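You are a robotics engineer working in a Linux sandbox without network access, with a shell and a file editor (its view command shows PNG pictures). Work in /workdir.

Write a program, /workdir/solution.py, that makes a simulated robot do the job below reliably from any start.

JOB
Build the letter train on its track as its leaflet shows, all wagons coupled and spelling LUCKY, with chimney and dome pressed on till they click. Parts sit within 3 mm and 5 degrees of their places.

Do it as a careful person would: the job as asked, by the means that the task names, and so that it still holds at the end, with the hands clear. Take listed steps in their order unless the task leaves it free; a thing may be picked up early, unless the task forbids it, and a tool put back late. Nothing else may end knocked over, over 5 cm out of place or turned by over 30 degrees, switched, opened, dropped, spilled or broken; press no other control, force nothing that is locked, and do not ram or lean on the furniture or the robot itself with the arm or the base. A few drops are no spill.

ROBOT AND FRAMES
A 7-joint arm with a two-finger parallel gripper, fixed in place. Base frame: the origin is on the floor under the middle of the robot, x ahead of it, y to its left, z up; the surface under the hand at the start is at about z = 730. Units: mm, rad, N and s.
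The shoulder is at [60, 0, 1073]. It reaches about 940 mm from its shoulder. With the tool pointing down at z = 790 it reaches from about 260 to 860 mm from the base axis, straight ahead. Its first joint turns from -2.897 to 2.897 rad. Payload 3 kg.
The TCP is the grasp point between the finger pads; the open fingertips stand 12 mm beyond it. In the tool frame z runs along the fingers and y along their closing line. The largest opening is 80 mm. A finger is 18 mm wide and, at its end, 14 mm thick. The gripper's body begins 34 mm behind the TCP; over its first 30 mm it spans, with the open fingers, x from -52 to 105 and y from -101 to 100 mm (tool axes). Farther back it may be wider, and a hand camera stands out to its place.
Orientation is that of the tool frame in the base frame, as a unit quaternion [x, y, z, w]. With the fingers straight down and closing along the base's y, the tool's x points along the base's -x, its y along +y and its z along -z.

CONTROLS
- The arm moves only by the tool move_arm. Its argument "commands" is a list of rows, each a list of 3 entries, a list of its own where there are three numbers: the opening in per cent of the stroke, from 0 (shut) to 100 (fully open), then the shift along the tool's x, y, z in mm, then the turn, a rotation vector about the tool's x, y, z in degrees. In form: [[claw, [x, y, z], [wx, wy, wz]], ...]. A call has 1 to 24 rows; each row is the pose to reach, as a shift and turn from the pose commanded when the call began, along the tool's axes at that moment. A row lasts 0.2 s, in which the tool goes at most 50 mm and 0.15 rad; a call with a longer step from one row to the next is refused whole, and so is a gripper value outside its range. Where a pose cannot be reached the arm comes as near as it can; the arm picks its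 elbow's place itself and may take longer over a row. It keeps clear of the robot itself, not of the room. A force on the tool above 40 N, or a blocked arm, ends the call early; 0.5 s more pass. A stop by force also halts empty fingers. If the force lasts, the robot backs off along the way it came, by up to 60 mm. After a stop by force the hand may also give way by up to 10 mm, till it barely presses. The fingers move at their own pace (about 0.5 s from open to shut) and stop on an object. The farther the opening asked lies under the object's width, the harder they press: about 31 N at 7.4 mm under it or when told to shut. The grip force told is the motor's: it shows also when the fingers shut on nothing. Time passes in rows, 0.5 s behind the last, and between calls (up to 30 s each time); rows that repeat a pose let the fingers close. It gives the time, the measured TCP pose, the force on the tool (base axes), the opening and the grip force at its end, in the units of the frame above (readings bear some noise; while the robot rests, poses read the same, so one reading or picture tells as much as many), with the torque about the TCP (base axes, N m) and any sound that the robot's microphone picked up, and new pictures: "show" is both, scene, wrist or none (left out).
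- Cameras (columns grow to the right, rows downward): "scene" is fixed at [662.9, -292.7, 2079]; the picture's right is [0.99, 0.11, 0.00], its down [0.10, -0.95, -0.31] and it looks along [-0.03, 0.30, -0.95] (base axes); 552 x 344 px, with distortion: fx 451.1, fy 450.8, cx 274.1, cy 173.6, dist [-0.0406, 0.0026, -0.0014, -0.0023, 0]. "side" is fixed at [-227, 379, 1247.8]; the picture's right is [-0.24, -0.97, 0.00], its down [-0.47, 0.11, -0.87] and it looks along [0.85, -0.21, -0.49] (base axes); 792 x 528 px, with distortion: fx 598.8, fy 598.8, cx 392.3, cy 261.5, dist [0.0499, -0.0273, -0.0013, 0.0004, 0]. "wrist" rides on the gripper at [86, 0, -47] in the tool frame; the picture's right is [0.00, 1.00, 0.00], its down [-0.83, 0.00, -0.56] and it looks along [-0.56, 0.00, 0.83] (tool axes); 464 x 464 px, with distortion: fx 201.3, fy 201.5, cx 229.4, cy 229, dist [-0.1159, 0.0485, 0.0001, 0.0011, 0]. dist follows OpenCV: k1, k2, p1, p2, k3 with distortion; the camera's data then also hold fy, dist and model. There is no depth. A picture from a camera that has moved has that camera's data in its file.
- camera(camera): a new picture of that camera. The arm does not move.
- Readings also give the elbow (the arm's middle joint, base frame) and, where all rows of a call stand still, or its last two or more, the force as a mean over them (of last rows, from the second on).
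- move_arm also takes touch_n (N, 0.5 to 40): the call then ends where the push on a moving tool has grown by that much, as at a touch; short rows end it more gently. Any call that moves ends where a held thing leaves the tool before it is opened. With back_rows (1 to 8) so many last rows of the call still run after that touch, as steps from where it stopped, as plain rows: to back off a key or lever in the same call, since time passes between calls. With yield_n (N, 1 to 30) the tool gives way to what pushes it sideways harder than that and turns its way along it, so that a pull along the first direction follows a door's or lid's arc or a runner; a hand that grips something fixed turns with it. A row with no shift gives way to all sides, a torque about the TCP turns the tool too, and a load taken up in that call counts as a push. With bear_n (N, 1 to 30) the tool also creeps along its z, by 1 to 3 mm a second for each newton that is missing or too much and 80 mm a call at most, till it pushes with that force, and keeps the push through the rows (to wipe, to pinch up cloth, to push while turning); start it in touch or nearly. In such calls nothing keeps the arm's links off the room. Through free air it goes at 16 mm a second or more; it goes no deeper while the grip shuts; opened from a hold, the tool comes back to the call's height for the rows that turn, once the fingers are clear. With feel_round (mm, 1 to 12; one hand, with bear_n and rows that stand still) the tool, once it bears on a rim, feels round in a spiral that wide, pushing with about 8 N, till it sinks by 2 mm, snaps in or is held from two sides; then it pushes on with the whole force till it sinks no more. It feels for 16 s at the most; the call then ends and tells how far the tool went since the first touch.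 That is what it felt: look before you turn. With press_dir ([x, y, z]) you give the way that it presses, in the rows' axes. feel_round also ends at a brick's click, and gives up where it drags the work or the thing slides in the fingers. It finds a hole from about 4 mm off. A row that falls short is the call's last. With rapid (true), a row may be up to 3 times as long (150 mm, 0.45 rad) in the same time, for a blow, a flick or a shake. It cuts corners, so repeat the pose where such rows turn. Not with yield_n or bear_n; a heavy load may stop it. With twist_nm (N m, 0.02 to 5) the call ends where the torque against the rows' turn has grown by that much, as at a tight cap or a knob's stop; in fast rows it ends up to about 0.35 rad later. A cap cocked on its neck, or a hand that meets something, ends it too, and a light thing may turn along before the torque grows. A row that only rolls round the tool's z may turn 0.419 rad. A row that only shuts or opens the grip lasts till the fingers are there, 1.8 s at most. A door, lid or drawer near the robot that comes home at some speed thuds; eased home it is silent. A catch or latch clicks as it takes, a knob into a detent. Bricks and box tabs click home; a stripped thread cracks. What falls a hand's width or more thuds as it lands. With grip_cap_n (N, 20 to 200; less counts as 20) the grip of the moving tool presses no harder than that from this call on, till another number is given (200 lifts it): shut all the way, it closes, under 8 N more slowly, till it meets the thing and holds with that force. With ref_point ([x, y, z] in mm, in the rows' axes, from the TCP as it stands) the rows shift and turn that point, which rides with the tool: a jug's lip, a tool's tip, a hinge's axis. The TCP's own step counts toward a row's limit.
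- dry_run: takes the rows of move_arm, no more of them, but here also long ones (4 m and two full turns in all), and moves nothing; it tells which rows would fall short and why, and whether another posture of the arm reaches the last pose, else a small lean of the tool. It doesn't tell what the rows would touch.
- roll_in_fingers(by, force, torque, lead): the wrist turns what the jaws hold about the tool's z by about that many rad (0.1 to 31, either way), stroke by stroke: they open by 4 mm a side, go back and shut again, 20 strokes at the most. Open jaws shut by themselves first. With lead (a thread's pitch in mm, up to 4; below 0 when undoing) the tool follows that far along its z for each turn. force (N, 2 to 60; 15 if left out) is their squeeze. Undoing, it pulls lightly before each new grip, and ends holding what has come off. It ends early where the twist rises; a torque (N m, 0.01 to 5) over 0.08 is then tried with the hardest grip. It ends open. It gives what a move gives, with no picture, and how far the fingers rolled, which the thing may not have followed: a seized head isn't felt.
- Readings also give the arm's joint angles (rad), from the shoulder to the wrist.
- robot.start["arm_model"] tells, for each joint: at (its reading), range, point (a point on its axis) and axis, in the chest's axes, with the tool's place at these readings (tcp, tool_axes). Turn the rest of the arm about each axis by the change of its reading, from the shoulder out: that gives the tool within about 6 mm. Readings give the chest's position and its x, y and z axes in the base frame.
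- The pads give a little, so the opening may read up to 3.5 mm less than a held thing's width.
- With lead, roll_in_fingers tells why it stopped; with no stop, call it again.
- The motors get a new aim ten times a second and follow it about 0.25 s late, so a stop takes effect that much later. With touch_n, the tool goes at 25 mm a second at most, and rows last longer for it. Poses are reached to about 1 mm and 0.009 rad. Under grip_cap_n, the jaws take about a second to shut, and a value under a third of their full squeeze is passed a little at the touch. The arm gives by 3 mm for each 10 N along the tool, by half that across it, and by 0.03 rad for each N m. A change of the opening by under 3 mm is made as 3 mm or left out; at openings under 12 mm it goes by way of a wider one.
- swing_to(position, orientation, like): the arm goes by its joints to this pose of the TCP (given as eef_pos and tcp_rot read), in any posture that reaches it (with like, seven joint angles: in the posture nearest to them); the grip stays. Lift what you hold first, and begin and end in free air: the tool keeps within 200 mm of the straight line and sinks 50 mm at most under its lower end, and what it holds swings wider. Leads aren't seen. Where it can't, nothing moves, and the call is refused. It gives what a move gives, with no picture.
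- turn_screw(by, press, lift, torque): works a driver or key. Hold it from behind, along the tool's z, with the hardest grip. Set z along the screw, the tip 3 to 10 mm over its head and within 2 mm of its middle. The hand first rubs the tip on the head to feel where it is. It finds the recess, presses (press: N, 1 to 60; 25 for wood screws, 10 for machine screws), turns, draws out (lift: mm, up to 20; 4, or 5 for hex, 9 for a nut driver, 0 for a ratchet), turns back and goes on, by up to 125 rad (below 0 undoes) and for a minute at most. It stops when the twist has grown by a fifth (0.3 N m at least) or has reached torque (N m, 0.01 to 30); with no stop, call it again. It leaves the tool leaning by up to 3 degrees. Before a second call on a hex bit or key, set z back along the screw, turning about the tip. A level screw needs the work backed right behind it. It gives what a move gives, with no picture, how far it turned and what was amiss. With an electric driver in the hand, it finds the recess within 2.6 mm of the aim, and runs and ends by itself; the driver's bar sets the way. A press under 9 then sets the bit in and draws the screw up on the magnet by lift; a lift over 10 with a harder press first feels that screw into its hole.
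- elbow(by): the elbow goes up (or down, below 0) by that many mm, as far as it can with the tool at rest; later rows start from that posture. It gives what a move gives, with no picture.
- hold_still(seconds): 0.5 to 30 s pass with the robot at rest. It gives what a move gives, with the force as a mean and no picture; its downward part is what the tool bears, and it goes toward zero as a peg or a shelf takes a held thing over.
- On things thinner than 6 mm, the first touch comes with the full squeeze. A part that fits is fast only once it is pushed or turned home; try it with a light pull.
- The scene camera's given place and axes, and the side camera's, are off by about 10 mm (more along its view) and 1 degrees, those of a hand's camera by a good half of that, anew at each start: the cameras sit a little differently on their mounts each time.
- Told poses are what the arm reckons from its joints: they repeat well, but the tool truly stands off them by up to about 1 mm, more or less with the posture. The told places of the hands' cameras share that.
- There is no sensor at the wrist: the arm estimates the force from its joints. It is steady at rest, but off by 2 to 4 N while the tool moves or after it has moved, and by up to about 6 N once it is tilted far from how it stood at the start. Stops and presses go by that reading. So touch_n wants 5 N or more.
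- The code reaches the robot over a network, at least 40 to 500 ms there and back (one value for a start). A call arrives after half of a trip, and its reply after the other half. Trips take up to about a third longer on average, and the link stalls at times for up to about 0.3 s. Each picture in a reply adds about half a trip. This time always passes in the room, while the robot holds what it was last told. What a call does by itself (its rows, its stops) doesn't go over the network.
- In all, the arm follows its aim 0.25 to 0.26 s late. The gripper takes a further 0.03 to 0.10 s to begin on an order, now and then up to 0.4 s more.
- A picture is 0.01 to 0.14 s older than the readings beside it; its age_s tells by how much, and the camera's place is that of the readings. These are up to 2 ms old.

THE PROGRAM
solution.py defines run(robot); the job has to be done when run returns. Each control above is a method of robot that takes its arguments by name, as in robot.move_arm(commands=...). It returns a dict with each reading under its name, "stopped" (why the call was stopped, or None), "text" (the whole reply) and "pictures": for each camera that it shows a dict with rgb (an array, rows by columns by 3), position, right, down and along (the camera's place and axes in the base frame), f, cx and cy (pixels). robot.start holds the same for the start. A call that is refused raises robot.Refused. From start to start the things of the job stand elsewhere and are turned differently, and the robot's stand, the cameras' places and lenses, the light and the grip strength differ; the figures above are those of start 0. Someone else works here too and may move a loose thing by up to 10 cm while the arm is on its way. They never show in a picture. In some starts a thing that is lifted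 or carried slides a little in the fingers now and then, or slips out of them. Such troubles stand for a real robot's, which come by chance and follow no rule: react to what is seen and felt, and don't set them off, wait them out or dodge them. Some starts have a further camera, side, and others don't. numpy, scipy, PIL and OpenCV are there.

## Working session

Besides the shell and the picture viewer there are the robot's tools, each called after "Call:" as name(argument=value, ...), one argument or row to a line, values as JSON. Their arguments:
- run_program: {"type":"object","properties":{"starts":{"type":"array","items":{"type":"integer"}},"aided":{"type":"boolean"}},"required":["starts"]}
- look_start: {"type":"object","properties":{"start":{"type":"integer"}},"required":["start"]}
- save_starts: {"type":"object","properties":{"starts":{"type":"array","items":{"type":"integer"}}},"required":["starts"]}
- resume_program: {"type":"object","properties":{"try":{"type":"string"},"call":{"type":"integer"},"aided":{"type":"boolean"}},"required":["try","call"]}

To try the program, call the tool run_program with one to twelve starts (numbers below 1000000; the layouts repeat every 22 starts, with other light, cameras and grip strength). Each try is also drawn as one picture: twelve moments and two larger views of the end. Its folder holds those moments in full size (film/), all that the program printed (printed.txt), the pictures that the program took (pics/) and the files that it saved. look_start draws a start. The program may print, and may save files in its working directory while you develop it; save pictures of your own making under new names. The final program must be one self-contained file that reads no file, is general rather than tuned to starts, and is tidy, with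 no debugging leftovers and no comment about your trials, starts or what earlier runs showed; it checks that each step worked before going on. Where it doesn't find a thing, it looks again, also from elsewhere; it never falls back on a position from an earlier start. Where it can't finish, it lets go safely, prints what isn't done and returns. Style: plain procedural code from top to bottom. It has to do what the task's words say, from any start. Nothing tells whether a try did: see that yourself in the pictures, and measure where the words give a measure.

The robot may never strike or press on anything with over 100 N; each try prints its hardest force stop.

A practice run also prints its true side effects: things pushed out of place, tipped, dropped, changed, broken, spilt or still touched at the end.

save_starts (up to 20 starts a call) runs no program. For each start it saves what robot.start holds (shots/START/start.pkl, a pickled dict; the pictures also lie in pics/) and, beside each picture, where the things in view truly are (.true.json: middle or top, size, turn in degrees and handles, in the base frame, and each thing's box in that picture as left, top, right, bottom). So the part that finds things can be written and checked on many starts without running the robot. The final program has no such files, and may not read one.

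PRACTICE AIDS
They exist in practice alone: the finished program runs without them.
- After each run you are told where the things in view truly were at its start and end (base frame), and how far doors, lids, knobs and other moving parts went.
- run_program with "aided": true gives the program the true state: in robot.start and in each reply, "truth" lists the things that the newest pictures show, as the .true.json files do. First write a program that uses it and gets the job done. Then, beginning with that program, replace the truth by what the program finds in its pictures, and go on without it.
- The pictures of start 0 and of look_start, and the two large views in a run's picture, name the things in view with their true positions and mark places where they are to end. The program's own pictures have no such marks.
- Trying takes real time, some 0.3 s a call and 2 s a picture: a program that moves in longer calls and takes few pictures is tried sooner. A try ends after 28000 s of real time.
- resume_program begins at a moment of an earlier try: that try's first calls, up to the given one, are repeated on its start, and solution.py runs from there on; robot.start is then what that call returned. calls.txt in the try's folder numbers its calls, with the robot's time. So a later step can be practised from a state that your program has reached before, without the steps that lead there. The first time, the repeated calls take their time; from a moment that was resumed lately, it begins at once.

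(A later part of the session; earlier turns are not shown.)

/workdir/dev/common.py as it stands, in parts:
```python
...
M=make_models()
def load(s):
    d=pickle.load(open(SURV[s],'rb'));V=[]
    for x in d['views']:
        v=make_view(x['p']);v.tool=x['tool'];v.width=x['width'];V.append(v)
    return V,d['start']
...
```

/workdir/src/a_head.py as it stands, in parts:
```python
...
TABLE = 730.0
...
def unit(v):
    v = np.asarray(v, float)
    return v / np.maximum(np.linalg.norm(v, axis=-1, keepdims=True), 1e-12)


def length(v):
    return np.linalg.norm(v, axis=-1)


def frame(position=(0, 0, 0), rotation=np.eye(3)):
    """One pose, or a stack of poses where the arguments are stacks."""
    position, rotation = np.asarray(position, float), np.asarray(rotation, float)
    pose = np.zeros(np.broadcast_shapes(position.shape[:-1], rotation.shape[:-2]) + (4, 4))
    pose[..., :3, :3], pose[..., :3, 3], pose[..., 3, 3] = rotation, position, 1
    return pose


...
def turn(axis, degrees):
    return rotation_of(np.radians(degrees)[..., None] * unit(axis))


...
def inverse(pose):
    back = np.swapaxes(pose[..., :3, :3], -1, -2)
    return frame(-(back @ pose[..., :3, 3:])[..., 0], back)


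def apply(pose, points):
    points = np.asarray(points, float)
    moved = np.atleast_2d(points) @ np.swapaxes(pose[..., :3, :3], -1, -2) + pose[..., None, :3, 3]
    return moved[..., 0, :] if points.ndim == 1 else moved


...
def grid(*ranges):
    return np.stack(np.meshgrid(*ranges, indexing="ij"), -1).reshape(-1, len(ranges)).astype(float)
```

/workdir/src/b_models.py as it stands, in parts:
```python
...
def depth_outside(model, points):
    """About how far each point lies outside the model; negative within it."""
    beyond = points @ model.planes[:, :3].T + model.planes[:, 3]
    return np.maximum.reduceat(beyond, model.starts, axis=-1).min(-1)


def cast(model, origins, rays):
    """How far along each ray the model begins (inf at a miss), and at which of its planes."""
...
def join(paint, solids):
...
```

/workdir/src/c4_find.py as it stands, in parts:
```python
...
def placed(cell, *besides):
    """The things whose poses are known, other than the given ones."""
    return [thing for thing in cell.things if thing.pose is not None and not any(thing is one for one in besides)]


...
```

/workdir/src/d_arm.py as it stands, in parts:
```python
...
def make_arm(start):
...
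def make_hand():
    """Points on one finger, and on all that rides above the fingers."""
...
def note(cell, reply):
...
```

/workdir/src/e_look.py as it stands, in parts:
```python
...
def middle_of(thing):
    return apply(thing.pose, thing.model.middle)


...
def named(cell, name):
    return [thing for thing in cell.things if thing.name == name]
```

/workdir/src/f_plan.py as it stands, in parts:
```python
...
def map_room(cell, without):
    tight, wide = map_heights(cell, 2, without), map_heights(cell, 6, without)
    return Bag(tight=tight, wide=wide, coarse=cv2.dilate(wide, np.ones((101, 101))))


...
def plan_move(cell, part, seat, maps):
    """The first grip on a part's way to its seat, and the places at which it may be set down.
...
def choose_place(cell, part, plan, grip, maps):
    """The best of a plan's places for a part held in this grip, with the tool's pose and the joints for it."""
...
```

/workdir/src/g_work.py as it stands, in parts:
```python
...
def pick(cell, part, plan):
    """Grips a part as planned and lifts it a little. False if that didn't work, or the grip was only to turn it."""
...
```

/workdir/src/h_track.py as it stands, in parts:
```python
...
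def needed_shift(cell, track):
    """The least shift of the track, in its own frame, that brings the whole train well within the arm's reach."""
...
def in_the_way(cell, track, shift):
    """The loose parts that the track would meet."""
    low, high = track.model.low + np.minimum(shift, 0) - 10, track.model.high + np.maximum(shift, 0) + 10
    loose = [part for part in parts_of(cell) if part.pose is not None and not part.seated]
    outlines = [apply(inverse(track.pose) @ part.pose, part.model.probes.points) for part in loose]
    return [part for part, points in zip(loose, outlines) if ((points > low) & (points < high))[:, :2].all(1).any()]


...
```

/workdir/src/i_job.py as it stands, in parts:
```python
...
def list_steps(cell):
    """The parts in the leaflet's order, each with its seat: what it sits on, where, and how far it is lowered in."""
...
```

```bash
cd /workdir; cat src/h_track.py src/i_job.py dev/z_dev.py dev/common.py dev/q2.py dev/ed.py
```

```text
# ---------------------------------------------------------------- moving the track

# Faces to push on: the middle of the top edge, the way of the push, the height of the floor, the opening.
TRACK_FACES = (((-235.3, 0, 44.9), -X, DECK + 8, 28), ((271.8, 0, DECK), -X, 4, 56), ((0, 45, DECK), -Y, 4, 80),
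               ((257, 0, 32.7), X, DECK, 28), ((-271.8, 0, DECK), X, 4, 56), ((0, -45, DECK), Y, 4, 80))


def find_track(cell, track):
    """Finds the track anew, about where it is thought to be. False if the pictures don't bear it out."""
    set_opening(cell, 80)
    views = [view for x in (-220, 220) for view in inspect(cell, apply(track.pose, (x, 0, DECK)), 190, 2)]
    riders = [(part, inverse(track.pose) @ part.pose) for part in parts_of(cell) if part.seated]
    others = [thing for thing in placed(cell, track) if not thing.seated]
    guesses = level_poses(levelled(track.pose), np.arange(-120, 121, 15), np.arange(-60, 61, 15), np.arange(-12, 13, 4))
    poses = track.pose, find_flat(track.model, views, guesses, others)[0]
    fits = []
    for pose in poses:
        pose = refine(track.model, pose, views, others, LEVEL, (10, 8, 6, 4, 3, 2, 2))
        fits.append((edge_support(track.model, pose, views, others), pose))
    (_, share), pose = max(fits, key=lambda fit: fit[0])
    if share > .3:
        track.pose = pose
        for part, offset in riders:
            part.pose = pose @ offset
    return share > .3


def push_track(cell, track, shift):
    """Pushes the track along one of its own axes with the sides of the fingertips, and finds it again."""
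    way, stroke = unit(shift), track.pose[:3, :3] @ shift
    riders = [track] + [part for part in parts_of(cell) if part.seated]
    everything, fixed = map_heights(cell, 3), map_heights(cell, 5, riders)
    leans, spins = grid(np.arange(-45, 46, 7.5), (0, 180)).T
    rotations = turn(np.cross(Z, way), leans) @ np.c_[way, np.cross(way, Z), -Z] @ turn(Z, spins)
    options = []
    for edge, face_way, floor, opening in TRACK_FACES:
        for lean, rotation in zip(leans, rotations) if face_way @ way > .9 else ():
            finger = cell.hand.finger * (1, 0, 1) @ rotation.T
            height = floor + 2.5 - finger[:, 2].min()
            lead = (finger[finger[:, 2] + height < edge[2] + 3] @ way).max()
            start = track.pose @ frame(np.array(edge) * (1, 1, 0) + Z * height - way * (lead + 6), rotation)
            tools = shifted(start, np.linspace(0, 1, 6)[:, None] * (stroke + 6 * unit(stroke)))
            joints, strain = solve_joints(cell.arm, tools)
            points = hand_points(cell, opening)
            if min(*headroom(everything, tools[:1], points), *headroom(fixed, tools, points)) > 1.5:
                options.append((strain.max() + abs(lean) / 15 + (lean > 0), tools[0], tools[-1], joints[0], opening))
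    cost, start, end, joints, opening = min(options, key=lambda option: option[0], default=[np.inf] * 5)
    if not np.isfinite(cost) or not travel(cell, shifted(start, Z * 30), joints):
        return False
    set_opening(cell, opening)
    settle(cell, shifted(start, Z * 18), 0 * Z, .7)
    if glide(cell, start, 3, touch_n=7):
        glide(cell, shifted(start, 10 * unit(stroke)), 1)
        glide(cell, end, 3, touch_n=16)
        moved = unit(stroke) * max((cell.tool - start)[:3, 3] @ unit(stroke) - 7, 0)
        for thing in riders:
            thing.pose = shifted(thing.pose, moved)
        glide(cell, shifted(cell.tool, -7 * unit(stroke)), 3)
    glide(cell, shifted(cell.tool, Z * 40), 8)
    return find_track(cell, track)


def needed_shift(cell, track):
    """The least shift of the track, in its own frame, that brings the whole train well within the arm's reach."""
    shifts = grid(np.arange(-240, 241, 10), np.arange(-40, 41, 5), [0])
    poses = track.pose @ frame(shifts)
    ends = apply(poses, [(-200, 0, 0), (212, 0, 0)])
    beyond = np.maximum(length((ends - cell.arm.shoulder)[..., :2]) - 800, 0)
    costs = beyond.sum(1) + np.abs(shifts) @ (.1, .6, 0) + 25 * (shifts != 0).sum(1)
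    furniture = map_heights(cell, 10, [track] + parts_of(cell))
    costs[(headroom(furniture, poses, track.model.probes.points) < -5) & shifts.any(1)] = np.inf
    return shifts[costs.argmin()]


def in_the_way(cell, track, shift):
    """The loose parts that the track would meet."""
    low, high = track.model.low + np.minimum(shift, 0) - 10, track.model.high + np.maximum(shift, 0) + 10
    loose = [part for part in parts_of(cell) if part.pose is not None and not part.seated]
    outlines = [apply(inverse(track.pose) @ part.pose, part.model.probes.points) for part in loose]
    return [part for part, points in zip(loose, outlines) if ((points > low) & (points < high))[:, :2].all(1).any()]


def move_track(cell, track, goal, within):
    """Pushes the track till its middle is about at goal, after clearing its way. False if it isn't there."""
    for _ in range(4):
        miss = apply(inverse(track.pose), goal) * (1, 1, 0)
        if length(miss) < within:
            return True
        shift = miss * (np.abs(miss) == np.abs(miss).max())
        for part in in_the_way(cell, track, shift):
            put_aside(cell, part)
        push_track(cell, track, shift)
    return False


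# ---------------------------------------------------------------- the job

def misfit(part, seat):
    """How far a part is from its seat, in mm and degrees."""
    relative = inverse(seat.base.pose @ seat.offset) @ part.pose
    distance, angle = gap(relative @ part.model.twins, np.eye(4))
    return distance.min(), np.degrees(np.arccos(min(relative[2, 2], 1))) / 3 if part.model.round else angle.min()


def fit_part(cell, part, seat):
    """Brings a part to its seat and makes sure that it sits. False if many tries fail."""
    target, pressed, place = Bag(**vars(seat)), not part.model.round, None
    target.offset = seat.offset @ frame(Z * 3.5 * part.model.round)
    for _ in range(14):
        if part.pose is None and not look_for(cell, part):
            return False
        views = examine(cell, part, place is target)
        if not views:
            continue
        if misfit(part, seat)[0] < 20:
            update(cell, seat.base, views, hold_of(seat.base))
        distance, angle = misfit(part, seat)
        if pressed and distance < 2.2 and angle < 3.5:
            part.seated = True
            return True
        if part.model.round and distance < 5.5 and angle < 4:
            press_home(cell, part, seat)
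            pressed = True
            continue
        maps = map_room(cell, [part])
        plan = plan_move(cell, part, target, maps)
        if plan is None:
            return False
        cell.upset, pressed = False, not part.model.round
        place = move_part(cell, part, plan, maps)
    return False


def list_steps(cell):
    """The parts in the leaflet's order, each with its seat: what it sits on, where, and how far it is lowered in."""
    def one(name):
        return named(cell, name)[0]

    def seat(base, x, z, entry, ahead=None):
        return Bag(base=base, offset=frame((x, 0, z)), entry=entry, ahead=ahead)

    track, chassis, boiler = one("track"), one("chassis"), one("boiler")
    wagons = sorted(named(cell, "wagon"),
                    key=lambda wagon: 999 if wagon.pose is None else apply(inverse(track.pose), middle_of(wagon))[0])
    steps = [(chassis, seat(track, -180.7, 17.9, 4))]
    steps += [(wagon, seat(track, -83.7 + 74 * number, 17.9, 8, ahead))
              for number, (ahead, wagon) in enumerate(zip([chassis] + wagons, wagons))]
    steps += [(boiler, seat(chassis, -20, 27.7, 10)), (one("cab"), seat(chassis, 31, 27.7, 10)),
              (one("roof"), seat(one("cab"), 0, 51.7, 8)),
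              (one("chimney"), seat(boiler, -18.2, 37.5, 5)), (one("dome"), seat(boiler, 10.7, 37.5, 5))]
    return steps + [(one(name), seat(wagon, 0, 27.7, 10)) for name, wagon in zip("LUCKY", wagons)]


def set_up(robot):
    models = make_models()
    names = ["track", "engine board", "letter board", "leaflet", "chassis", "cab", "L", "boiler", "K",
             *["wagon"] * 5, "Y", "C", "dome", "U", "roof", "chimney"]
    things = [Bag(name=name, model=models[name], pose=None, last_seen=None, seated=False, doubtful=False) for name in names]
    cell = Bag(robot=robot, arm=make_arm(robot.start), hand=make_hand(), models=models, things=things, table=TABLE,
               held=None, in_hand=None, opening=80, shunned=[], upset=False, mount=np.eye(4), white=np.zeros(2))
    note(cell, robot.start)
    cell.lens = inverse(cell.tool) @ make_view(robot.start["pictures"]["wrist"]).told
    return cell


def run(robot):
    cell = set_up(robot)
    if not survey(cell):
        print("Not done: the track, the boards or the leaflet could not be found.")
        return
    for part, seat in list_steps(cell):
        if not fit_part(cell, part, seat):
            print("Not done:", part.name)
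            break
    glide(cell, shifted(cell.tool, Z * 60))


# ================================================================ development logging
import time as _time, pickle as _pickle, traceback as _tb
_LOG = open('log.txt', 'w', buffering=1); _D = Bag(depth=0, pics=0, calls=0, cell=None, shots=[], t0=_time.time())
np.set_printoptions(suppress=True, linewidth=200, precision=2)
def _log(*a): print('  ' * _D.depth + ' '.join(str(x) for x in a), file=_LOG)
def _fit(f): return 'None' if f is None else f'm{f.merit:.0f} p{f.paint:.2f} s{f.shown:.2f} e{f.edges:.2f}'
def _d(a, b):
    u = untwist(inverse(a) @ b); return f'{u[:3].round(2)} {np.degrees(u[3:]).round(1)}'
class _Robot:
    def __init__(s, r): s.r = r; s.start = r.start; s.Refused = r.Refused
    def __getattr__(s, name):
        def call(**k):
            _D.calls += 1; r = getattr(s.r, name)(**k)
            if name == 'camera': _D.pics += 1; return r
            extra = [l for l in r['text'].split('\n') if l and not l.startswith(('t:','eef_pos','tcp_rot','contact_force','ft_torque','width','finger_force','joint','elbow','chest','mean force','stopped'))]
            f = np.array(r['contact_force'])
            if r['stopped'] or extra or 'touch_n' in k or name != 'move_arm' or length(f) > 6:
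                _log(f"#{_D.calls} t{r['t']:.0f} {name} z{r['eef_pos'][2]} F{f} w{r['width']}", (r['stopped'] or '')[:60], ' | '.join(extra)[:200])
            return r
        return call
def _save(cell):
    _pickle.dump(dict(things=[(t.name, t.pose) for t in cell.things], mount=cell.mount, white=cell.white, bench=cell.bench, lens=cell.lens), open('cell.pkl', 'wb'))
def _wrap(name, before=None, after=None, indent=True):
    f = globals()[name]
    def g(*a, **k):
        memo = before(*a, **k) if before else None
        _D.depth += indent
        try: r = f(*a, **k)
        finally: _D.depth -= indent
        if after: after(r, memo, *a, **k)
        return r
    globals()[name] = g
def _shot(r, m, cell):
    _D.shots.append(dict(n=_D.pics, call=_D.calls, told=r.told, width=r.width, mount=cell.mount, tool=cell.tool, held=cell.held and cell.held.name,
        things=[(getattr(t, 'name', None), t.pose) for t in cell.things]))
_wrap('take_view', None, _shot, 0)
_wrap('refit', lambda c, t, *a: t.pose, lambda r, m, c, t, v, *a: None if _D.quiet else _log('refit', t.name, f'pic{_D.pics}x{len(v)}', _fit(r), '' if r is None else _d(m, r.pose)), 0)
_D.quiet = False
_wrap('take_stock', lambda *a: setattr(_D, 'quiet', True), lambda *a: setattr(_D, 'quiet', False), 0)
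_wrap('lose', lambda t: _log('LOSE', t.name), None, 0)
_wrap('search', None, lambda r, m, c, t, *a: _log('search', t.name, _fit(r), '' if r is None else (apply(r.pose, t.model.middle).round(), r.pose[2, :3].round(2))), 0)
_wrap('examine', lambda c, p, *a: _log('examine', p.name, f'#{_D.calls}') or p.pose, lambda r, m, c, p, *a: _log(' ->', bool(r), *((middle_of(p).round(1), 'up', p.pose[2, :3].round(2), _d(m, p.pose)) if r else ())))
_lean = lambda t: int(np.degrees(np.arccos(np.clip(-t[2, 2], -1, 1))))
_wrap('plan_move', lambda *a: _time.time(), lambda r, m, c, p, *a: _log('plan', p.name, None if r is None else f'cost {r.cost:.1f} y{r.grip.poses[0,:3,1].round()} z{r.grip.poses[0,:3,2].round(2)} at{r.grip.poses[0,:3,3].round(1)} w{r.grip.widths[0]:.1f} o{r.pick.openings:.0f} tw{r.pick.twists:.0f} lean {_lean(r.pick.tools)} q{r.pick.joints} places {len(r.places)}', f'{_time.time()-m:.1f}s'), 0)
_wrap('choose_place', None, lambda r, m, c, p, plan, g, *a: _log('place', None if r is None else f'{r.base.name} {r.offset[:3,3].round()} up{r.offset[2,:3].round(1)} lean {_lean(r.base.pose@r.offset@g.poses[0])} q{r.joints}'), 0)
_wrap('pick', lambda c, p, *a: _log('pick', f'#{_D.calls}'), lambda r, m, c, p, plan: _log(' ->', r, 'width', c.width, 'for', plan.grip.widths[0].round(1)))
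_wrap('see_in_hand', lambda c, v: c.in_hand, lambda r, m, c, v: _log('in hand', r, _d(inverse(m), inverse(c.in_hand))))
_wrap('lower_onto', lambda c, p: _log('lower', f'#{_D.calls}'), lambda r, m, c, p: _log(' ->', r, _d(aim_at(p), c.held.pose) if c.held else 'empty'))
_wrap('settle', lambda *a: _D.calls, lambda r, m, c, g, p, w, *a: _log(f'settle {_D.calls-m}', (apply(c.tool, p) - apply(g, p)).round(2), gap(c.tool, g)[1].round(2)), 0)
_wrap('travel', None, lambda r, m, c, g, q: None if r and np.abs(c.joints - q).max() < .8 else _log('travel', r, np.round(gap(c.tool, g), 1), 'q', q, 'now', c.joints), 0)
_wrap('fit_part', lambda c, p, s: _log(f"== {p.name} #{_D.calls} t{c.reply['t']:.0f} real {_time.time()-_D.t0:.0f}"), lambda r, m, c, p, s: _log('== done ' + _d(s.base.pose @ s.offset, p.pose) if r else '== FAILED'))
_wrap('survey', None, lambda r, m, c: (_log('mount', _d(np.eye(4), c.mount), 'white', c.white, [(t.name, _d(c.bench, t.pose)) for t in c.things[:4] if t.pose is not None]), r and _save(c)))
for _n in ('press_home', 'set_down_anywhere', 'look_for', 'let_go'):
    _wrap(_n, (lambda n: lambda *a: _log(n, f'#{_D.calls}'))(_n), lambda r, *a: r is not None and _log(' ->', r))
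_wrap('set_up', None, lambda r, *a: setattr(_D, 'cell', r), 0)
_run = run
def run(robot):
    try: _run(_Robot(robot))
    except Exception:
        _log(_tb.format_exc()); print(_tb.format_exc()[-400:])
    _pickle.dump(_D.shots, open('shots.pkl', 'wb'))
    _log(f"END t{_D.cell.reply['t']:.0f} real {_time.time()-_D.t0:.0f} cpu {_time.process_time():.0f}")

def _restore(robot, folder, call):
    st = _pickle.load(open(folder + '/cell.pkl', 'rb')); sh = [x for x in _pickle.load(open(folder + '/shots.pkl', 'rb')) if x['call'] <= call + 1][-1]
    if 'wrist' not in robot.start['pictures']: robot.start['pictures'] = robot.camera(camera='wrist')['pictures']
    cell = set_up(robot); cell.mount, cell.white, cell.bench = sh['mount'], st['white'], st['bench']; cell.opening = 80
    for t, (n, p) in zip(cell.things, sh['things']): t.pose = p
    return cell
import sys,pickle,glob,time,os,json
SRC='/workdir/src/'
for _f in sorted(glob.glob(SRC+'[a-z]*.py')): exec(compile(open(_f).read(),_f,'exec'),globals())
sys.path.insert(0,'/workdir/dev');from mont import mont
np.set_printoptions(suppress=True,linewidth=200,precision=2)
NAMES={'display track':'track','engine chassis':'chassis','engine boiler':'boiler','engine cab':'cab','cab roof':'roof','train wagon':'wagon','red letter':'L','orange letter':'U','yellow letter':'C','green letter':'K','purple letter':'Y','engine chimney':'chimney'}
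SURV={int(f.split('start')[1].split('/')[0]):f for f in sorted(glob.glob('/workdir/runs/00[78]_*/survey.pkl'))}
SURV=dict(sorted(SURV.items()))
M=make_models()
def load(s):
    d=pickle.load(open(SURV[s],'rb'));V=[]
    for x in d['views']:
        v=make_view(x['p']);v.tool=x['tool'];v.width=x['width'];V.append(v)
    return V,d['start']
def true_pose(t):
    m=M[NAMES[t['name']]];R=turn(Z,t['yaw']);return frame(np.array(t['centre'])-R@m.middle,R)
COL=np.array([(128,128,128),(40,90,130),(90,160,220),(255,255,150),(0,0,0),(0,0,255),(0,128,255),(0,230,255),(0,170,0),(255,80,0),(180,0,140),(255,255,255),(255,0,255)],np.uint8)
def canvas(lo,hi,n=900):
    im=np.full((n,n,3),255,np.uint8);lo=np.array(lo,float);hi=np.array(hi,float)
    f=lambda p:(((np.asarray(p)-lo)/(hi-lo)*(1,-1)+(0,1))*n).astype(int)
    for g in np.arange(-3,3,.5):
        x,y=f((g,g));cv2.line(im,(int(x),0),(int(x),n),(220,220,220));cv2.line(im,(0,int(y)),(n,int(y)),(220,220,220));cv2.putText(im,str(g),(int(x),n-5),0,.4,(0,0,0));cv2.putText(im,str(g),(0,int(y)),0,.4,(0,0,0))
    def put(P,c):
        for p in f(P): cv2.circle(im,(int(p[0]),int(p[1])),1,[int(a) for a in c],-1)
    return im,put
def run_views(run,ns):
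    run=run if os.path.isdir(run) else glob.glob(f'/workdir/runs/{run}')[0]
    fs=sorted([f for f in glob.glob(run+'/pics/*_wrist.png') if not os.path.basename(f).startswith('000_')],key=lambda f:int(os.path.basename(f).split('_')[0]))
    shots={s['n']:s for s in pickle.load(open(run+'/shots.pkl','rb'))};st=pickle.load(open(run+'/cell.pkl','rb'))
    s=shots[ns[-1]]
    cell=Bag(things=[Bag(name=a,model=M[a],pose=p,seated=False,doubtful=False,last_seen=None) for a,p in s['things'] if a],mount=s['mount'] if ns[-1]>20 else st['mount'],white=st['white'],bench=st['bench'],lens=st['lens'],held=None,table=TABLE,models=M,shunned=[],hand=make_hand())
    cell.arm=make_arm(pickle.load(open(f"/workdir/shots/{int(run.split('start')[1])%22}/start.pkl",'rb')))
    V=[]
    for n in ns:
        j=json.load(open(fs[n-1][:-3]+'json'));j['rgb']=cv2.imread(fs[n-1])[...,::-1].copy();v=make_view(j);v.raw=j['rgb'];v.width=shots[n]['width'];v.tool=shots[n]['tool'];V.append(prepare(cell,v))
    return cell,V
def D(a,b):
    u=untwist(inverse(a)@b);return f'{u[:3].round(2)} {np.degrees(u[3:]).round(1)}'
def F(f): return 'None' if f is None else f'm{f.merit:.0f} p{f.paint:.2f} s{f.shown:.2f} e{f.edges:.2f}'
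def resurvey(run,n=15):
    cell,V=run_views(run,list(range(1,n+1)))
    cell.things=[Bag(name=a,model=M[a],pose=None,seated=False,doubtful=False,last_seen=None) for a in ["track", "engine board", "letter board", "leaflet", "chassis", "cab", "L", "boiler", "K",*["wagon"] * 5, "Y", "C", "dome", "U", "roof", "chimney"]]
    cell.mount=np.eye(4);cell.mount=mount_from_pads(cell,V)
    ok=find_furniture(cell,[prepare(cell,v) for v in V]);refine_mount(cell,V,(5,4,3,3,2,2))
    return cell,[prepare(cell,v) for v in V],ok
from common import *
def make_cell(s):
    d=pickle.load(open(f'/workdir/dev/cells/cell{s}.pkl','rb'));st=pickle.load(open(f'/workdir/shots/{s}/start.pkl','rb'))
    cell=Bag(things=[Bag(name=n,model=M[n],pose=p) for n,p in d['things']],held=None,table=TABLE,arm=make_arm(st),hand=make_hand(),bench=d['bench'],shunned=[]);note(cell,st)
    return cell
def steps(cell):
    T={t.name:t for t in cell.things};W=[t for t in cell.things if t.name=='wagon']
    W.sort(key=lambda w:apply(inverse(T['track'].pose),w.pose[:3,3])[0])
    S=[(T['chassis'],T['track'],(-182,0,18.5))]+[(w,T['track'],(-85+74*i,0,18.5)) for i,w in enumerate(W)]
    S+=[(T['boiler'],T['chassis'],(-20,0,27.7)),(T['cab'],T['chassis'],(31,0,27.7)),(T['roof'],T['cab'],(0,0,51.7)),(T['chimney'],T['boiler'],(-18.7,0,37.5)),(T['dome'],T['boiler'],(10.3,0,37.5))]
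    return S+[(T[n],w,(0,0,27.7)) for n,w in zip('LUCKY',W)]
lean=lambda t:int(np.degrees(np.arccos(np.clip(-t[2,2],-1,1))))
if __name__=='__main__':
  only=[a for a in sys.argv[1:] if not a.isdigit()]
  for s in [int(a) for a in sys.argv[1:] if a.isdigit()]:
    cell=make_cell(s);t0=time.time();o=[]
    for part,base,off in steps(cell):
        seat=Bag(base=base,offset=frame(np.add(off,Z*3.5*part.model.round)),entry=10);txt=part.name+':'
        for hop in range(5):
            if part.pose is None or (only and part.name not in only): break
            maps=map_room(cell,[part]);p=plan_move(cell,part,seat,maps)
            if p is None: txt+='FAIL';break
            pl=choose_place(cell,part,p,p.grip,maps);new=pl.base.pose@pl.offset
            tw=gap(p.pick.tools@inverse(p.grip.poses[0])@part.model.twins,part.pose)[1].min() if not part.model.round else 0
            txt+=f"{'xyz'[np.abs(p.grip.poses[0,:3,1]).argmax()]}{lean(p.pick.tools)}{'t%d'%round(tw) if tw>5 else ''}/{lean(new@p.grip.poses[0])}({p.cost:.0f})"
            part.pose=new
            if pl.asked is seat: break
            txt+=f">[{'slot' if pl.entry else round(new[2,2],1)}]"
        part.pose=base.pose@frame(off)
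        if '>' in txt or 'FAIL' in txt or 't' in txt.split(':')[1] or part.model.round: o.append(txt)
    print(s,round(time.time()-t0),'s',' '.join(o),flush=True)
def sub(p,a,b,n=1):
    p='/workdir/'+p;s=open(p).read();assert a in s,(p,a);open(p,'w').write(s.replace(a,b) if n==0 else s.replace(a,b,n))
def cut(p,a,b,new):
    p='/workdir/'+p;s=open(p).read();i=s.index(a);j=s.index(b,i) if b else len(s);open(p,'w').write(s[:i]+new+s[j:])
```

```bash
cd /workdir; cat > dev/q2.py <<'EOF'
from common import *
def make_cell(s):
    d=pickle.load(open(f'/workdir/dev/cells/cell{s}.pkl','rb'));st=pickle.load(open(f'/workdir/shots/{s}/start.pkl','rb'))
    cell=Bag(things=[Bag(name=n,model=M[n],pose=p,seated=False,last_seen=None,doubtful=False) for n,p in d['things']],held=None,table=TABLE,arm=make_arm(st),hand=make_hand(),bench=d['bench'],shunned=[],models=M);note(cell,st)
    return cell
lean=lambda t:int(np.degrees(np.arccos(np.clip(-t[2,2],-1,1))))
def sim(cell,part,seat):
    txt=part.name+':'
    for hop in range(6):
        if part.pose is None: return txt+'NOPOSE'
        maps=map_room(cell,[part]);p=plan_move(cell,part,seat,maps)
        if p is None: txt+='FAIL';break
        pl=choose_place(cell,part,p,p.grip,maps);new=pl.base.pose@pl.offset
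        txt+=f"{'xyz'[np.abs(p.grip.poses[0,:3,1]).argmax()]}{lean(p.pick.tools)}{'t%d'%round(p.pick.twists) if p.pick.twists else ''}/{lean(new@p.grip.poses[0])}({p.cost:.0f})"
        part.pose=new
        if pl.asked is seat or seat is None: break
        txt+=f">[{'slot' if pl.entry else round(new[2,2],1)}]"
    return txt
if __name__=='__main__':
  only=[a for a in sys.argv[1:] if not a.isdigit()]
  for s in [int(a) for a in sys.argv[1:] if a.isdigit()]:
    cell=make_cell(s);t0=time.time();o=[]
    track=cell.things[0];sh=needed_shift(cell,track)
    if sh.any():
        o.append(f'shift{sh[:2]}')
        for p in in_the_way(cell,track,sh): o.append('aside '+sim(cell,p,None))
        track.pose=track.pose@frame(sh)
    for part,seat in list_steps(cell):
        target=Bag(**vars(seat));target.offset=seat.offset@frame(Z*3.5*part.model.round)
        if not only or part.name in only:
            txt=sim(cell,part,target)
            if '>' in txt or 'FAIL' in txt or 'NOPOSE' in txt or 't' in txt.split(':')[1] or part.model.round: o.append(txt)
        part.pose=seat.base.pose@seat.offset;part.seated=True
    print(s,round(time.time()-t0),'s',' '.join(o),flush=True)
EOF
cd dev; export OMP_NUM_THREADS=1 OPENBLAS_NUM_THREADS=1; (python q2.py 0 1 2 3 4 5 6 7 8 9 10 > /tmp/qa.txt 2>&1 &) ; timeout 560 python q2.py 11 12 13 14 15 16 17 18 19 20 21 > /tmp/qb.txt 2>&1; sleep 10; cat /tmp/qa.txt /tmp/qb.txt
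```

```text
0 15 s chimney:y22/59(7) dome:y16/15(4)
1 8 s chimney:y7/8(13)>[0.1]y23/60(7) dome:y1/0(4)
2 11 s chimney:FAIL dome:y2/0(4) C:FAIL
3 13 s shift[-70.   0.] wagon:x5/29(11)>[1.0]y0/0(3) wagon:x50/44(15)>[1.0]y0/0(3) chimney:y23/60(7) dome:y1/0(4)
4 12 s wagon:x4/29(13)>[1.0]y29/30(5) chimney:y53/30(7) dome:y0/0(4) C:y30t-30/30(13)
5 8 s shift[-100.    0.] chimney:FAIL dome:y0/0(4)
6 14 s wagon:x11/15(11)>[1.0]y14/14(3) chimney:y23/59(7) dome:y2/0(3) Y:x2/0(14)>[-0.0]x60/29(8)
7 12 s wagon:y29/30(12)>[1.0]y14/15(4) roof:FAIL chimney:y14/30(6) dome:y1/0(4)
8 13 s shift[240.   0.] wagon:x15/15(10)>[1.0]y0/0(3) wagon:x4/30(10)>[1.0]y0/0(3) chimney:y23/60(8) dome:y14/15(6)
9 17 s wagon:y14t-15/15(7) wagon:y30t15/29(15)>[1.0]y0/0(3) chimney:y6/74(8) dome:y0/0(4) U:x28t-30/29(21)>[-0.0]x45/45(7)
10 13 s chimney:y22/59(7) dome:y15/14(4) C:FAIL
11 24 s shift[-180.    0.] wagon:FAIL roof:y3t30/29(10) chimney:FAIL dome:y0/0(4)
12 12 s chimney:y7/75(8) dome:FAIL Y:x27/0(15)>[-0.0]x60/30(9)
13 21 s shift[-140.    0.] aside Y:x1/30(6) aside chimney:FAIL wagon:FAIL chimney:FAIL dome:y0/0(4) Y:x0/0(14)>[-0.0]x60/30(8)
14 12 s wagon:x9/15(10)>[1.0]y0/0(3) wagon:y26t15/29(8) chimney:FAIL dome:y1/0(4)
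15 7 s chimney:y23/60(7) dome:y0/0(4)
16 8 s shift[  0. -40.] aside L:x12/14(4) chimney:y6/75(8) dome:y3/0(6)
17 13 s shift[160.   0.] chimney:y23/60(7) dome:y1/0(4) C:x30/29(12)>[slot]y0/0(2)
18 15 s boiler:x4/5(10)>[0.4]x54/14(5) chimney:y21/60(7) dome:FAIL L:x28/75(16)>[slot]y15/14(3)
19 14 s wagon:x24/0(11)>[1.0]y0/0(3) chimney:y22/59(7) dome:y14/15(14)>[1.0]y0/0(4) C:FAIL
20 14 s wagon:y38t-15/29(10) chimney:y21/60(8) dome:FAIL Y:x34/0(15)>[-0.0]x60/30(8)
21 14 s wagon:y15t30/14(11) chimney:y22/60(7) dome:FAIL K:FAIL
```

```bash
cd /workdir; ls runs; cat dev/pv.py; cat dev/q3.py; cat > dev/q6.py <<'EOF'
from q2 import *
for a in sys.argv[1:]:
    s,n=a.split(':');cell=make_cell(int(s))
    for p in named(cell,n):
        B=inverse(cell.bench);print(s,n,'mid',apply(B,middle_of(p)).round(1),'base',middle_of(p).round(),'x',(B@p.pose)[:3,0].round(2),'y',(B@p.pose)[:3,1].round(2),'z',(B@p.pose)[:3,2].round(2),'reach',length((middle_of(p)-cell.arm.shoulder)[:2]).round())
        pts=apply(p.pose,p.model.skin.points)
        print('    near:',[(t.name,round(float(depth_outside(t.model,apply(inverse(t.pose),pts)).min()),1)) for t in placed(cell,p) if depth_outside(t.model,apply(inverse(t.pose),pts)).min()<35])
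EOF
cd dev; python q6.py 2:chimney 2:C 5:chimney 7:roof 10:C 11:chimney 11:wagon 12:dome 13:chimney 13:wagon 14:chimney 18:dome 19:C 20:dome 21:dome 21:K
```

```text
003_start8
004_start0
005_start0
006_start10
006_start13
006_start18
006_start20
006_start21
006_start5
007_start0
007_start8
008_start1
008_start10
008_start13
008_start18
008_start2
008_start20
008_start21
008_start3
008_start5
008_start6
008_start7
008_start9
009_start0
009_start1
010_start1
011_start1
012_start0
013_start0
014_start0
014_start14
014_start15
014_start4
014_start6
014_start9
015_start0
015_start11
015_start12
015_start16
015_start17
015_start19
015_start8
016_start16
016_start17
017_start17
018_start17
020_start61
021_start17
# usage: pv.py RUNDIR n1 n2 ... [-o overlay] [-z zoom crop] [-l labels] [-t NAME crop round that thing] -> /tmp/v.png
from common import *
rd=sys.argv[1]; ns=[int(a) for a in sys.argv[2:] if a.isdigit()]
rd=rd if os.path.isdir(rd) else glob.glob(f'/workdir/runs/{rd}')[0]
ims=[];A=sys.argv
for n in ns:
    cell,(v,)=run_views(rd,[n]);k=3 if '-z' in A or '-t' in A else 1
    im=cv2.resize(v.raw[...,::-1],None,fx=k,fy=k,interpolation=cv2.INTER_CUBIC)
    if '-o' in A:
        T=placed(cell)
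        for t in T:
            idx,_=visible_edges(v,t.model,t.pose,[o for o in T if o is not t])
            for p in project(v,apply(inverse(v.pose)@t.pose,t.model.edges.points[idx])): cv2.circle(im,tuple(((p+.5)*k-.5).round().astype(int).tolist()),0 if k==1 else 1,(255,255,0),-1)
    lab=cv2.resize(COL[v.labels],None,fx=k,fy=k,interpolation=cv2.INTER_NEAREST)
    for x in [im]+[lab]*('-l' in A):
        if '-t' in A:
            t=named(cell,A[A.index('-t')+1])[0];c=project(v,apply(inverse(v.pose),middle_of(t)));a,b=np.clip(c-70,0,324).astype(int)*3;x=x[b:b+420,a:a+420]
        elif k==3: x=x[165*3:375*3,125*3:335*3]
        x=x.copy();cv2.putText(x,str(n),(5,20),0,.7,(255,255,255),2);ims.append(x)
c=min(len(ims),2 if '-z' in A or ('-l' in A and '-t' not in A) else 3)
while len(ims)%c: ims.append(ims[0]*0)
cv2.imwrite('/tmp/v.png',np.vstack([np.hstack(ims[i:i+c]) for i in range(0,len(ims),c)]))
from q2 import *
def dbg(cell,part,pose,label):
    model=part.model;g=grips_of(model);maps=map_room(cell,[part])
    if model.round: pose=pose@frame(rotation=turn(Z,np.degrees(np.arctan2(pose[2,1],pose[2,0]))))
    print(label,pose[:3,3].round(),'up',pose[2,:3].round(2),'r',round(length(pose[:2,3]-(60,0))))
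    keys,kind=np.unique(g.poses[:,:3,1:3].reshape(-1,6).round(2)+0,axis=0,return_inverse=True)
    seen={}
    for k,key in enumerate(keys):
        gg=some(g,kind==k);tools=((pose@model.twins)[:,None]@gg.poses).reshape(-1,4,4);n=len(model.twins)
        w,o=np.tile(gg.widths,n),np.tile(gg.openings,n)
        ln=np.degrees(np.arccos(np.clip(-tools[:,2,2],-1,1)));ok=(ln<77)&(np.abs(tools[:,2,1])<.75)
        if not ok.any(): continue
        tools,w,o=tools[ok],w[ok],o[ok]
        body=headroom(maps.tight,tools,cell.hand.body);r=np.minimum(hand_room(cell,maps.tight,tools,w),hand_room(cell,maps.tight,tools,o))
        ik=np.isfinite(solve_joints(cell.arm,tools)[1])
        y,z=key[::2],key[1::2]
        print(f"  y{y.round().astype(int)} z{z.round(2)} lean {ln[ok].min():.0f} n{len(tools)} body {body.max():.1f} all {r.max():.1f} ik {ik.sum()} both {(ik&(r>1.2)).sum()}") if (r.max()>-4 or '-a' in sys.argv) else None
s=int(sys.argv[1]);cell=make_cell(s)
for part,base,off in steps(cell):
    goal=base.pose@frame(off)
    if part.name==sys.argv[2]:
        dbg(cell,part,part.pose,'pick')
        if '-p' not in sys.argv: dbg(cell,part,goal,'place')
        break
    part.pose=goal
2 chimney mid [-166.8 -303.6    8.5] base [318. 275. 738.] x [-0.72 -0.62  0.31] y [-0.13 -0.32 -0.94] z [ 0.68 -0.72  0.15] reach 377.0
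    near: [('engine board', 9.4)]
2 C mid [ 461.3 -180.6    7.4] base [843. -91. 737.] x [0.64 0.77 0.01] y [ 0.02 -0.03  1.  ] z [ 0.77 -0.64 -0.04] reach 789.0
    near: [('letter board', 27.8), ('wagon', 22.7)]
5 chimney mid [-138.3 -289.1   13.7] base [136. 437. 744.] x [-0.99 -0.15  0.  ] y [-0.15  0.99  0.  ] z [-0.  0. -1.] reach 443.0
    near: [('engine board', 3.8), ('dome', 30.9)]
7 roof mid [ -21.5 -148.9   -3.6] base [218. 562. 726.] x [ 0.17 -0.98 -0.05] y [0.98 0.16 0.12] z [-0.11 -0.07  0.99] reach 584.0
    near: [('engine board', 27.3), ('letter board', 0.0), ('K', 29.1), ('wagon', 23.0)]
10 C mid [ 423.6 -130.5    7.4] base [854. -94. 737.] x [ 0.5  -0.87  0.  ] y [-0.03 -0.02 -1.  ] z [ 0.87  0.5  -0.03] reach 800.0
    near: [('letter board', 14.2)]
11 chimney mid [-238.6 -277.     9. ] base [358. 388. 739.] x [ 0.17 -0.58  0.8 ] y [-0.04  0.8   0.59] z [-0.98 -0.13  0.11] reach 489.0
    near: [('engine board', 15.9)]
11 wagon mid [ 221.4 -221.1   30.8] base [735. 119. 761.] x [ 0.04  1.   -0.  ] y [-1.    0.04  0.  ] z [0. 0. 1.] reach 685.0
    near: [('letter board', 0.2), ('wagon', 23.2), ('wagon', 26.1)]
11 wagon mid [ 146.4 -253.4   30.8] base [658. 146. 761.] x [-0.18 -0.98  0.  ] y [ 0.98 -0.18  0.  ] z [-0.  0.  1.] reach 615.0
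    near: [('letter board', 0.1), ('wagon', 25.1), ('wagon', 29.7)]
11 wagon mid [ 306.  -280.6   22.7] base [757.  18. 753.] x [-0.98 -0.19 -0.06] y [ 0.19 -0.89 -0.42] z [ 0.03 -0.43  0.9 ] reach 697.0
    near: [('letter board', 0.3), ('wagon', 31.6)]
11 wagon mid [  60.9 -200.9   30.7] base [630. 242. 761.] x [-0.42  0.91 -0.  ] y [-0.91 -0.42 -0.  ] z [-0.  0.  1.] reach 619.0
    near: [('letter board', 0.2), ('K', 29.0), ('roof', 25.1)]
11 wagon mid [377.7 -75.4  21.1] base [948. 121. 751.] x [ 0.22 -0.83  0.51] y [ 0.97  0.23 -0.05] z [-0.08  0.51  0.86] reach 896.0
    near: [('letter board', 0.3)]
12 dome mid [-132.6 -327.9    8. ] base [265. 238. 738.] x [ 0.94 -0.07 -0.33] y [-0.33  0.02 -0.94] z [ 0.08  1.   -0.  ] reach 314.0
    near: []
13 chimney mid [-350.9  -45.5   14.4] base [455. 544. 744.] x [ 0.62 -0.78 -0.  ] y [-0.78 -0.62 -0.  ] z [ 0.  0. -1.] reach 673.0
    near: [('engine board', 9.7)]
13 wagon mid [   2.  -245.4   30.7] base [584. 160. 761.] x [ 0.84  0.54 -0.  ] y [-0.54  0.84  0.  ] z [ 0. -0.  1.] reach 548.0
    near: [('letter board', 0.1)]
13 wagon mid [ 187.2 -226.6   30.8] base [734.  50. 761.] x [ 0.05  1.   -0.  ] y [-1.    0.05  0.  ] z [0. 0. 1.] reach 676.0
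    near: [('letter board', 0.5), ('wagon', 29.6)]
13 wagon mid [ 329.5 -289.6   21.9] base [798. -92. 752.] x [-1.    0.03  0.  ] y [-0.03 -0.91 -0.42] z [-0.01 -0.42  0.91] reach 743.0
    near: [('letter board', 0.8)]
13 wagon mid [ 112.3 -222.7   30.8] base [681. 103. 761.] x [ 0.05  1.   -0.  ] y [-1.    0.05 -0.  ] z [-0.  0.  1.] reach 629.0
    near: [('letter board', 0.4), ('wagon', 34.7), ('wagon', 29.6)]
13 wagon mid [ 415.9 -184.3   13.4] base [932. -72. 743.] x [ 0.37  0.93 -0.  ] y [-0.93  0.37 -0.01] z [-0.01  0.01  1.  ] reach 875.0
    near: [('letter board', 7.0), ('U', 33.9)]
14 chimney mid [-103.7 -285.     8.3] base [336. 276. 738.] x [ 0.4   0.89 -0.2 ] y [-0.05  0.24  0.97] z [ 0.91 -0.38  0.14] reach 390.0
    near: [('engine board', 10.9)]
18 dome mid [-154.9  -49.9    8.2] base [508. 502. 738.] x [ 0.35 -0.04  0.94] y [ 0.93  0.08 -0.35] z [-0.06  1.    0.07] reach 673.0
    near: [('track', 6.6), ('engine board', 14.4)]
19 C mid [429.1  -2.    7.7] base [816.  50. 738.] x [ 0.98 -0.21 -0.  ] y [-0.01 -0.04 -1.  ] z [ 0.21  0.98 -0.04] reach 757.0
    near: [('letter board', 32.4), ('U', 25.2)]
20 dome mid [-122.2  -43.    13.9] base [509. 378. 744.] x [ 0.81 -0.59 -0.06] y [ 0.52  0.75 -0.41] z [0.28 0.3  0.91] reach 587.0
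    near: [('track', 0.7), ('engine board', 27.1)]
21 dome mid [-385.7 -148.4    7.5] base [222. 632. 738.] x [0.21 0.92 0.32] y [-0.41  0.38 -0.83] z [-0.88  0.05  0.46] reach 653.0
    near: []
21 K mid [158.3 -53.9  19.1] base [656. 291. 749.] x [-0.99  0.12  0.02] y [-0.05 -0.54  0.84] z [0.11 0.83 0.54] reach 663.0
    near: [('track', 0.5), ('letter board', 1.0)]
```

```bash
cd /workdir/dev; cat > rv.py <<'EOF'
# render model scene: rv.py S:NAME[:k] ... -> /tmp/v.png  (top view round the part, bench axes)
from q2 import *
def render(cell,centre,half,n=330,elev=90,az=0,extra=()):
    B=cell.bench[:3,:3]@turn(Z,az)@turn(X,90-elev)
    uv=grid(np.linspace(half,-half,n),np.linspace(-half,half,n))
    org=centre+np.c_[uv[:,1],uv[:,0],np.full(len(uv),600)]@B.T;ray=-B[:,2]
    best=(org[:,2]-TABLE)/-ray[2];col=np.tile([150.,150,150],(len(uv),1))
    for m,pose in [(t.model,t.pose) for t in placed(cell)]+list(extra):
        o=apply(inverse(pose),org);r=pose[:3,:3].T@ray
        near=np.flatnonzero(length(np.cross(m.middle-o,r))<m.radius)
        for i in range(0,len(near),20000):
            k=near[i:i+20000];d,pl=cast(m,o[k],r);hit=d<best[k]+.01;k=k[hit];best[k]=d[hit]
            nrm=m.planes[pl[hit],:3]@pose[:3,:3].T
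            col[k]=(COL[m.paints[pl[hit]]]*.8+45)*(.6+.4*np.abs(nrm@unit((.3,.2,1))))[:,None]
    return col.reshape(n,n,3).clip(0,255).astype(np.uint8)
if __name__=='__main__':
    ims=[]
    for a in sys.argv[1:]:
        s,n,*k=a.split(':');cell=make_cell(int(s))
        if n=='all': im=render(cell,apply(cell.bench,(0,-100,0)),600,660);
        else: im=render(cell,middle_of(named(cell,n)[int(k[0]) if k else 0]),130)
        cv2.putText(im,a,(5,20),0,.6,(255,255,255),2);ims.append(im)
    c=min(len(ims),4 if ims[0].shape[0]<400 else 2)
    while len(ims)%c: ims.append(ims[0]*0)
    cv2.imwrite('/tmp/v.png',np.vstack([np.hstack(ims[i:i+c]) for i in range(0,len(ims),c)]))
EOF
python rv.py 2:chimney 2:C 5:chimney 7:roof 10:C 11:chimney 11:wagon:4 12:dome 13:chimney 13:wagon:4 14:chimney 18:dome 19:C 20:dome 21:dome 21:K
```

```text
(no output)
```

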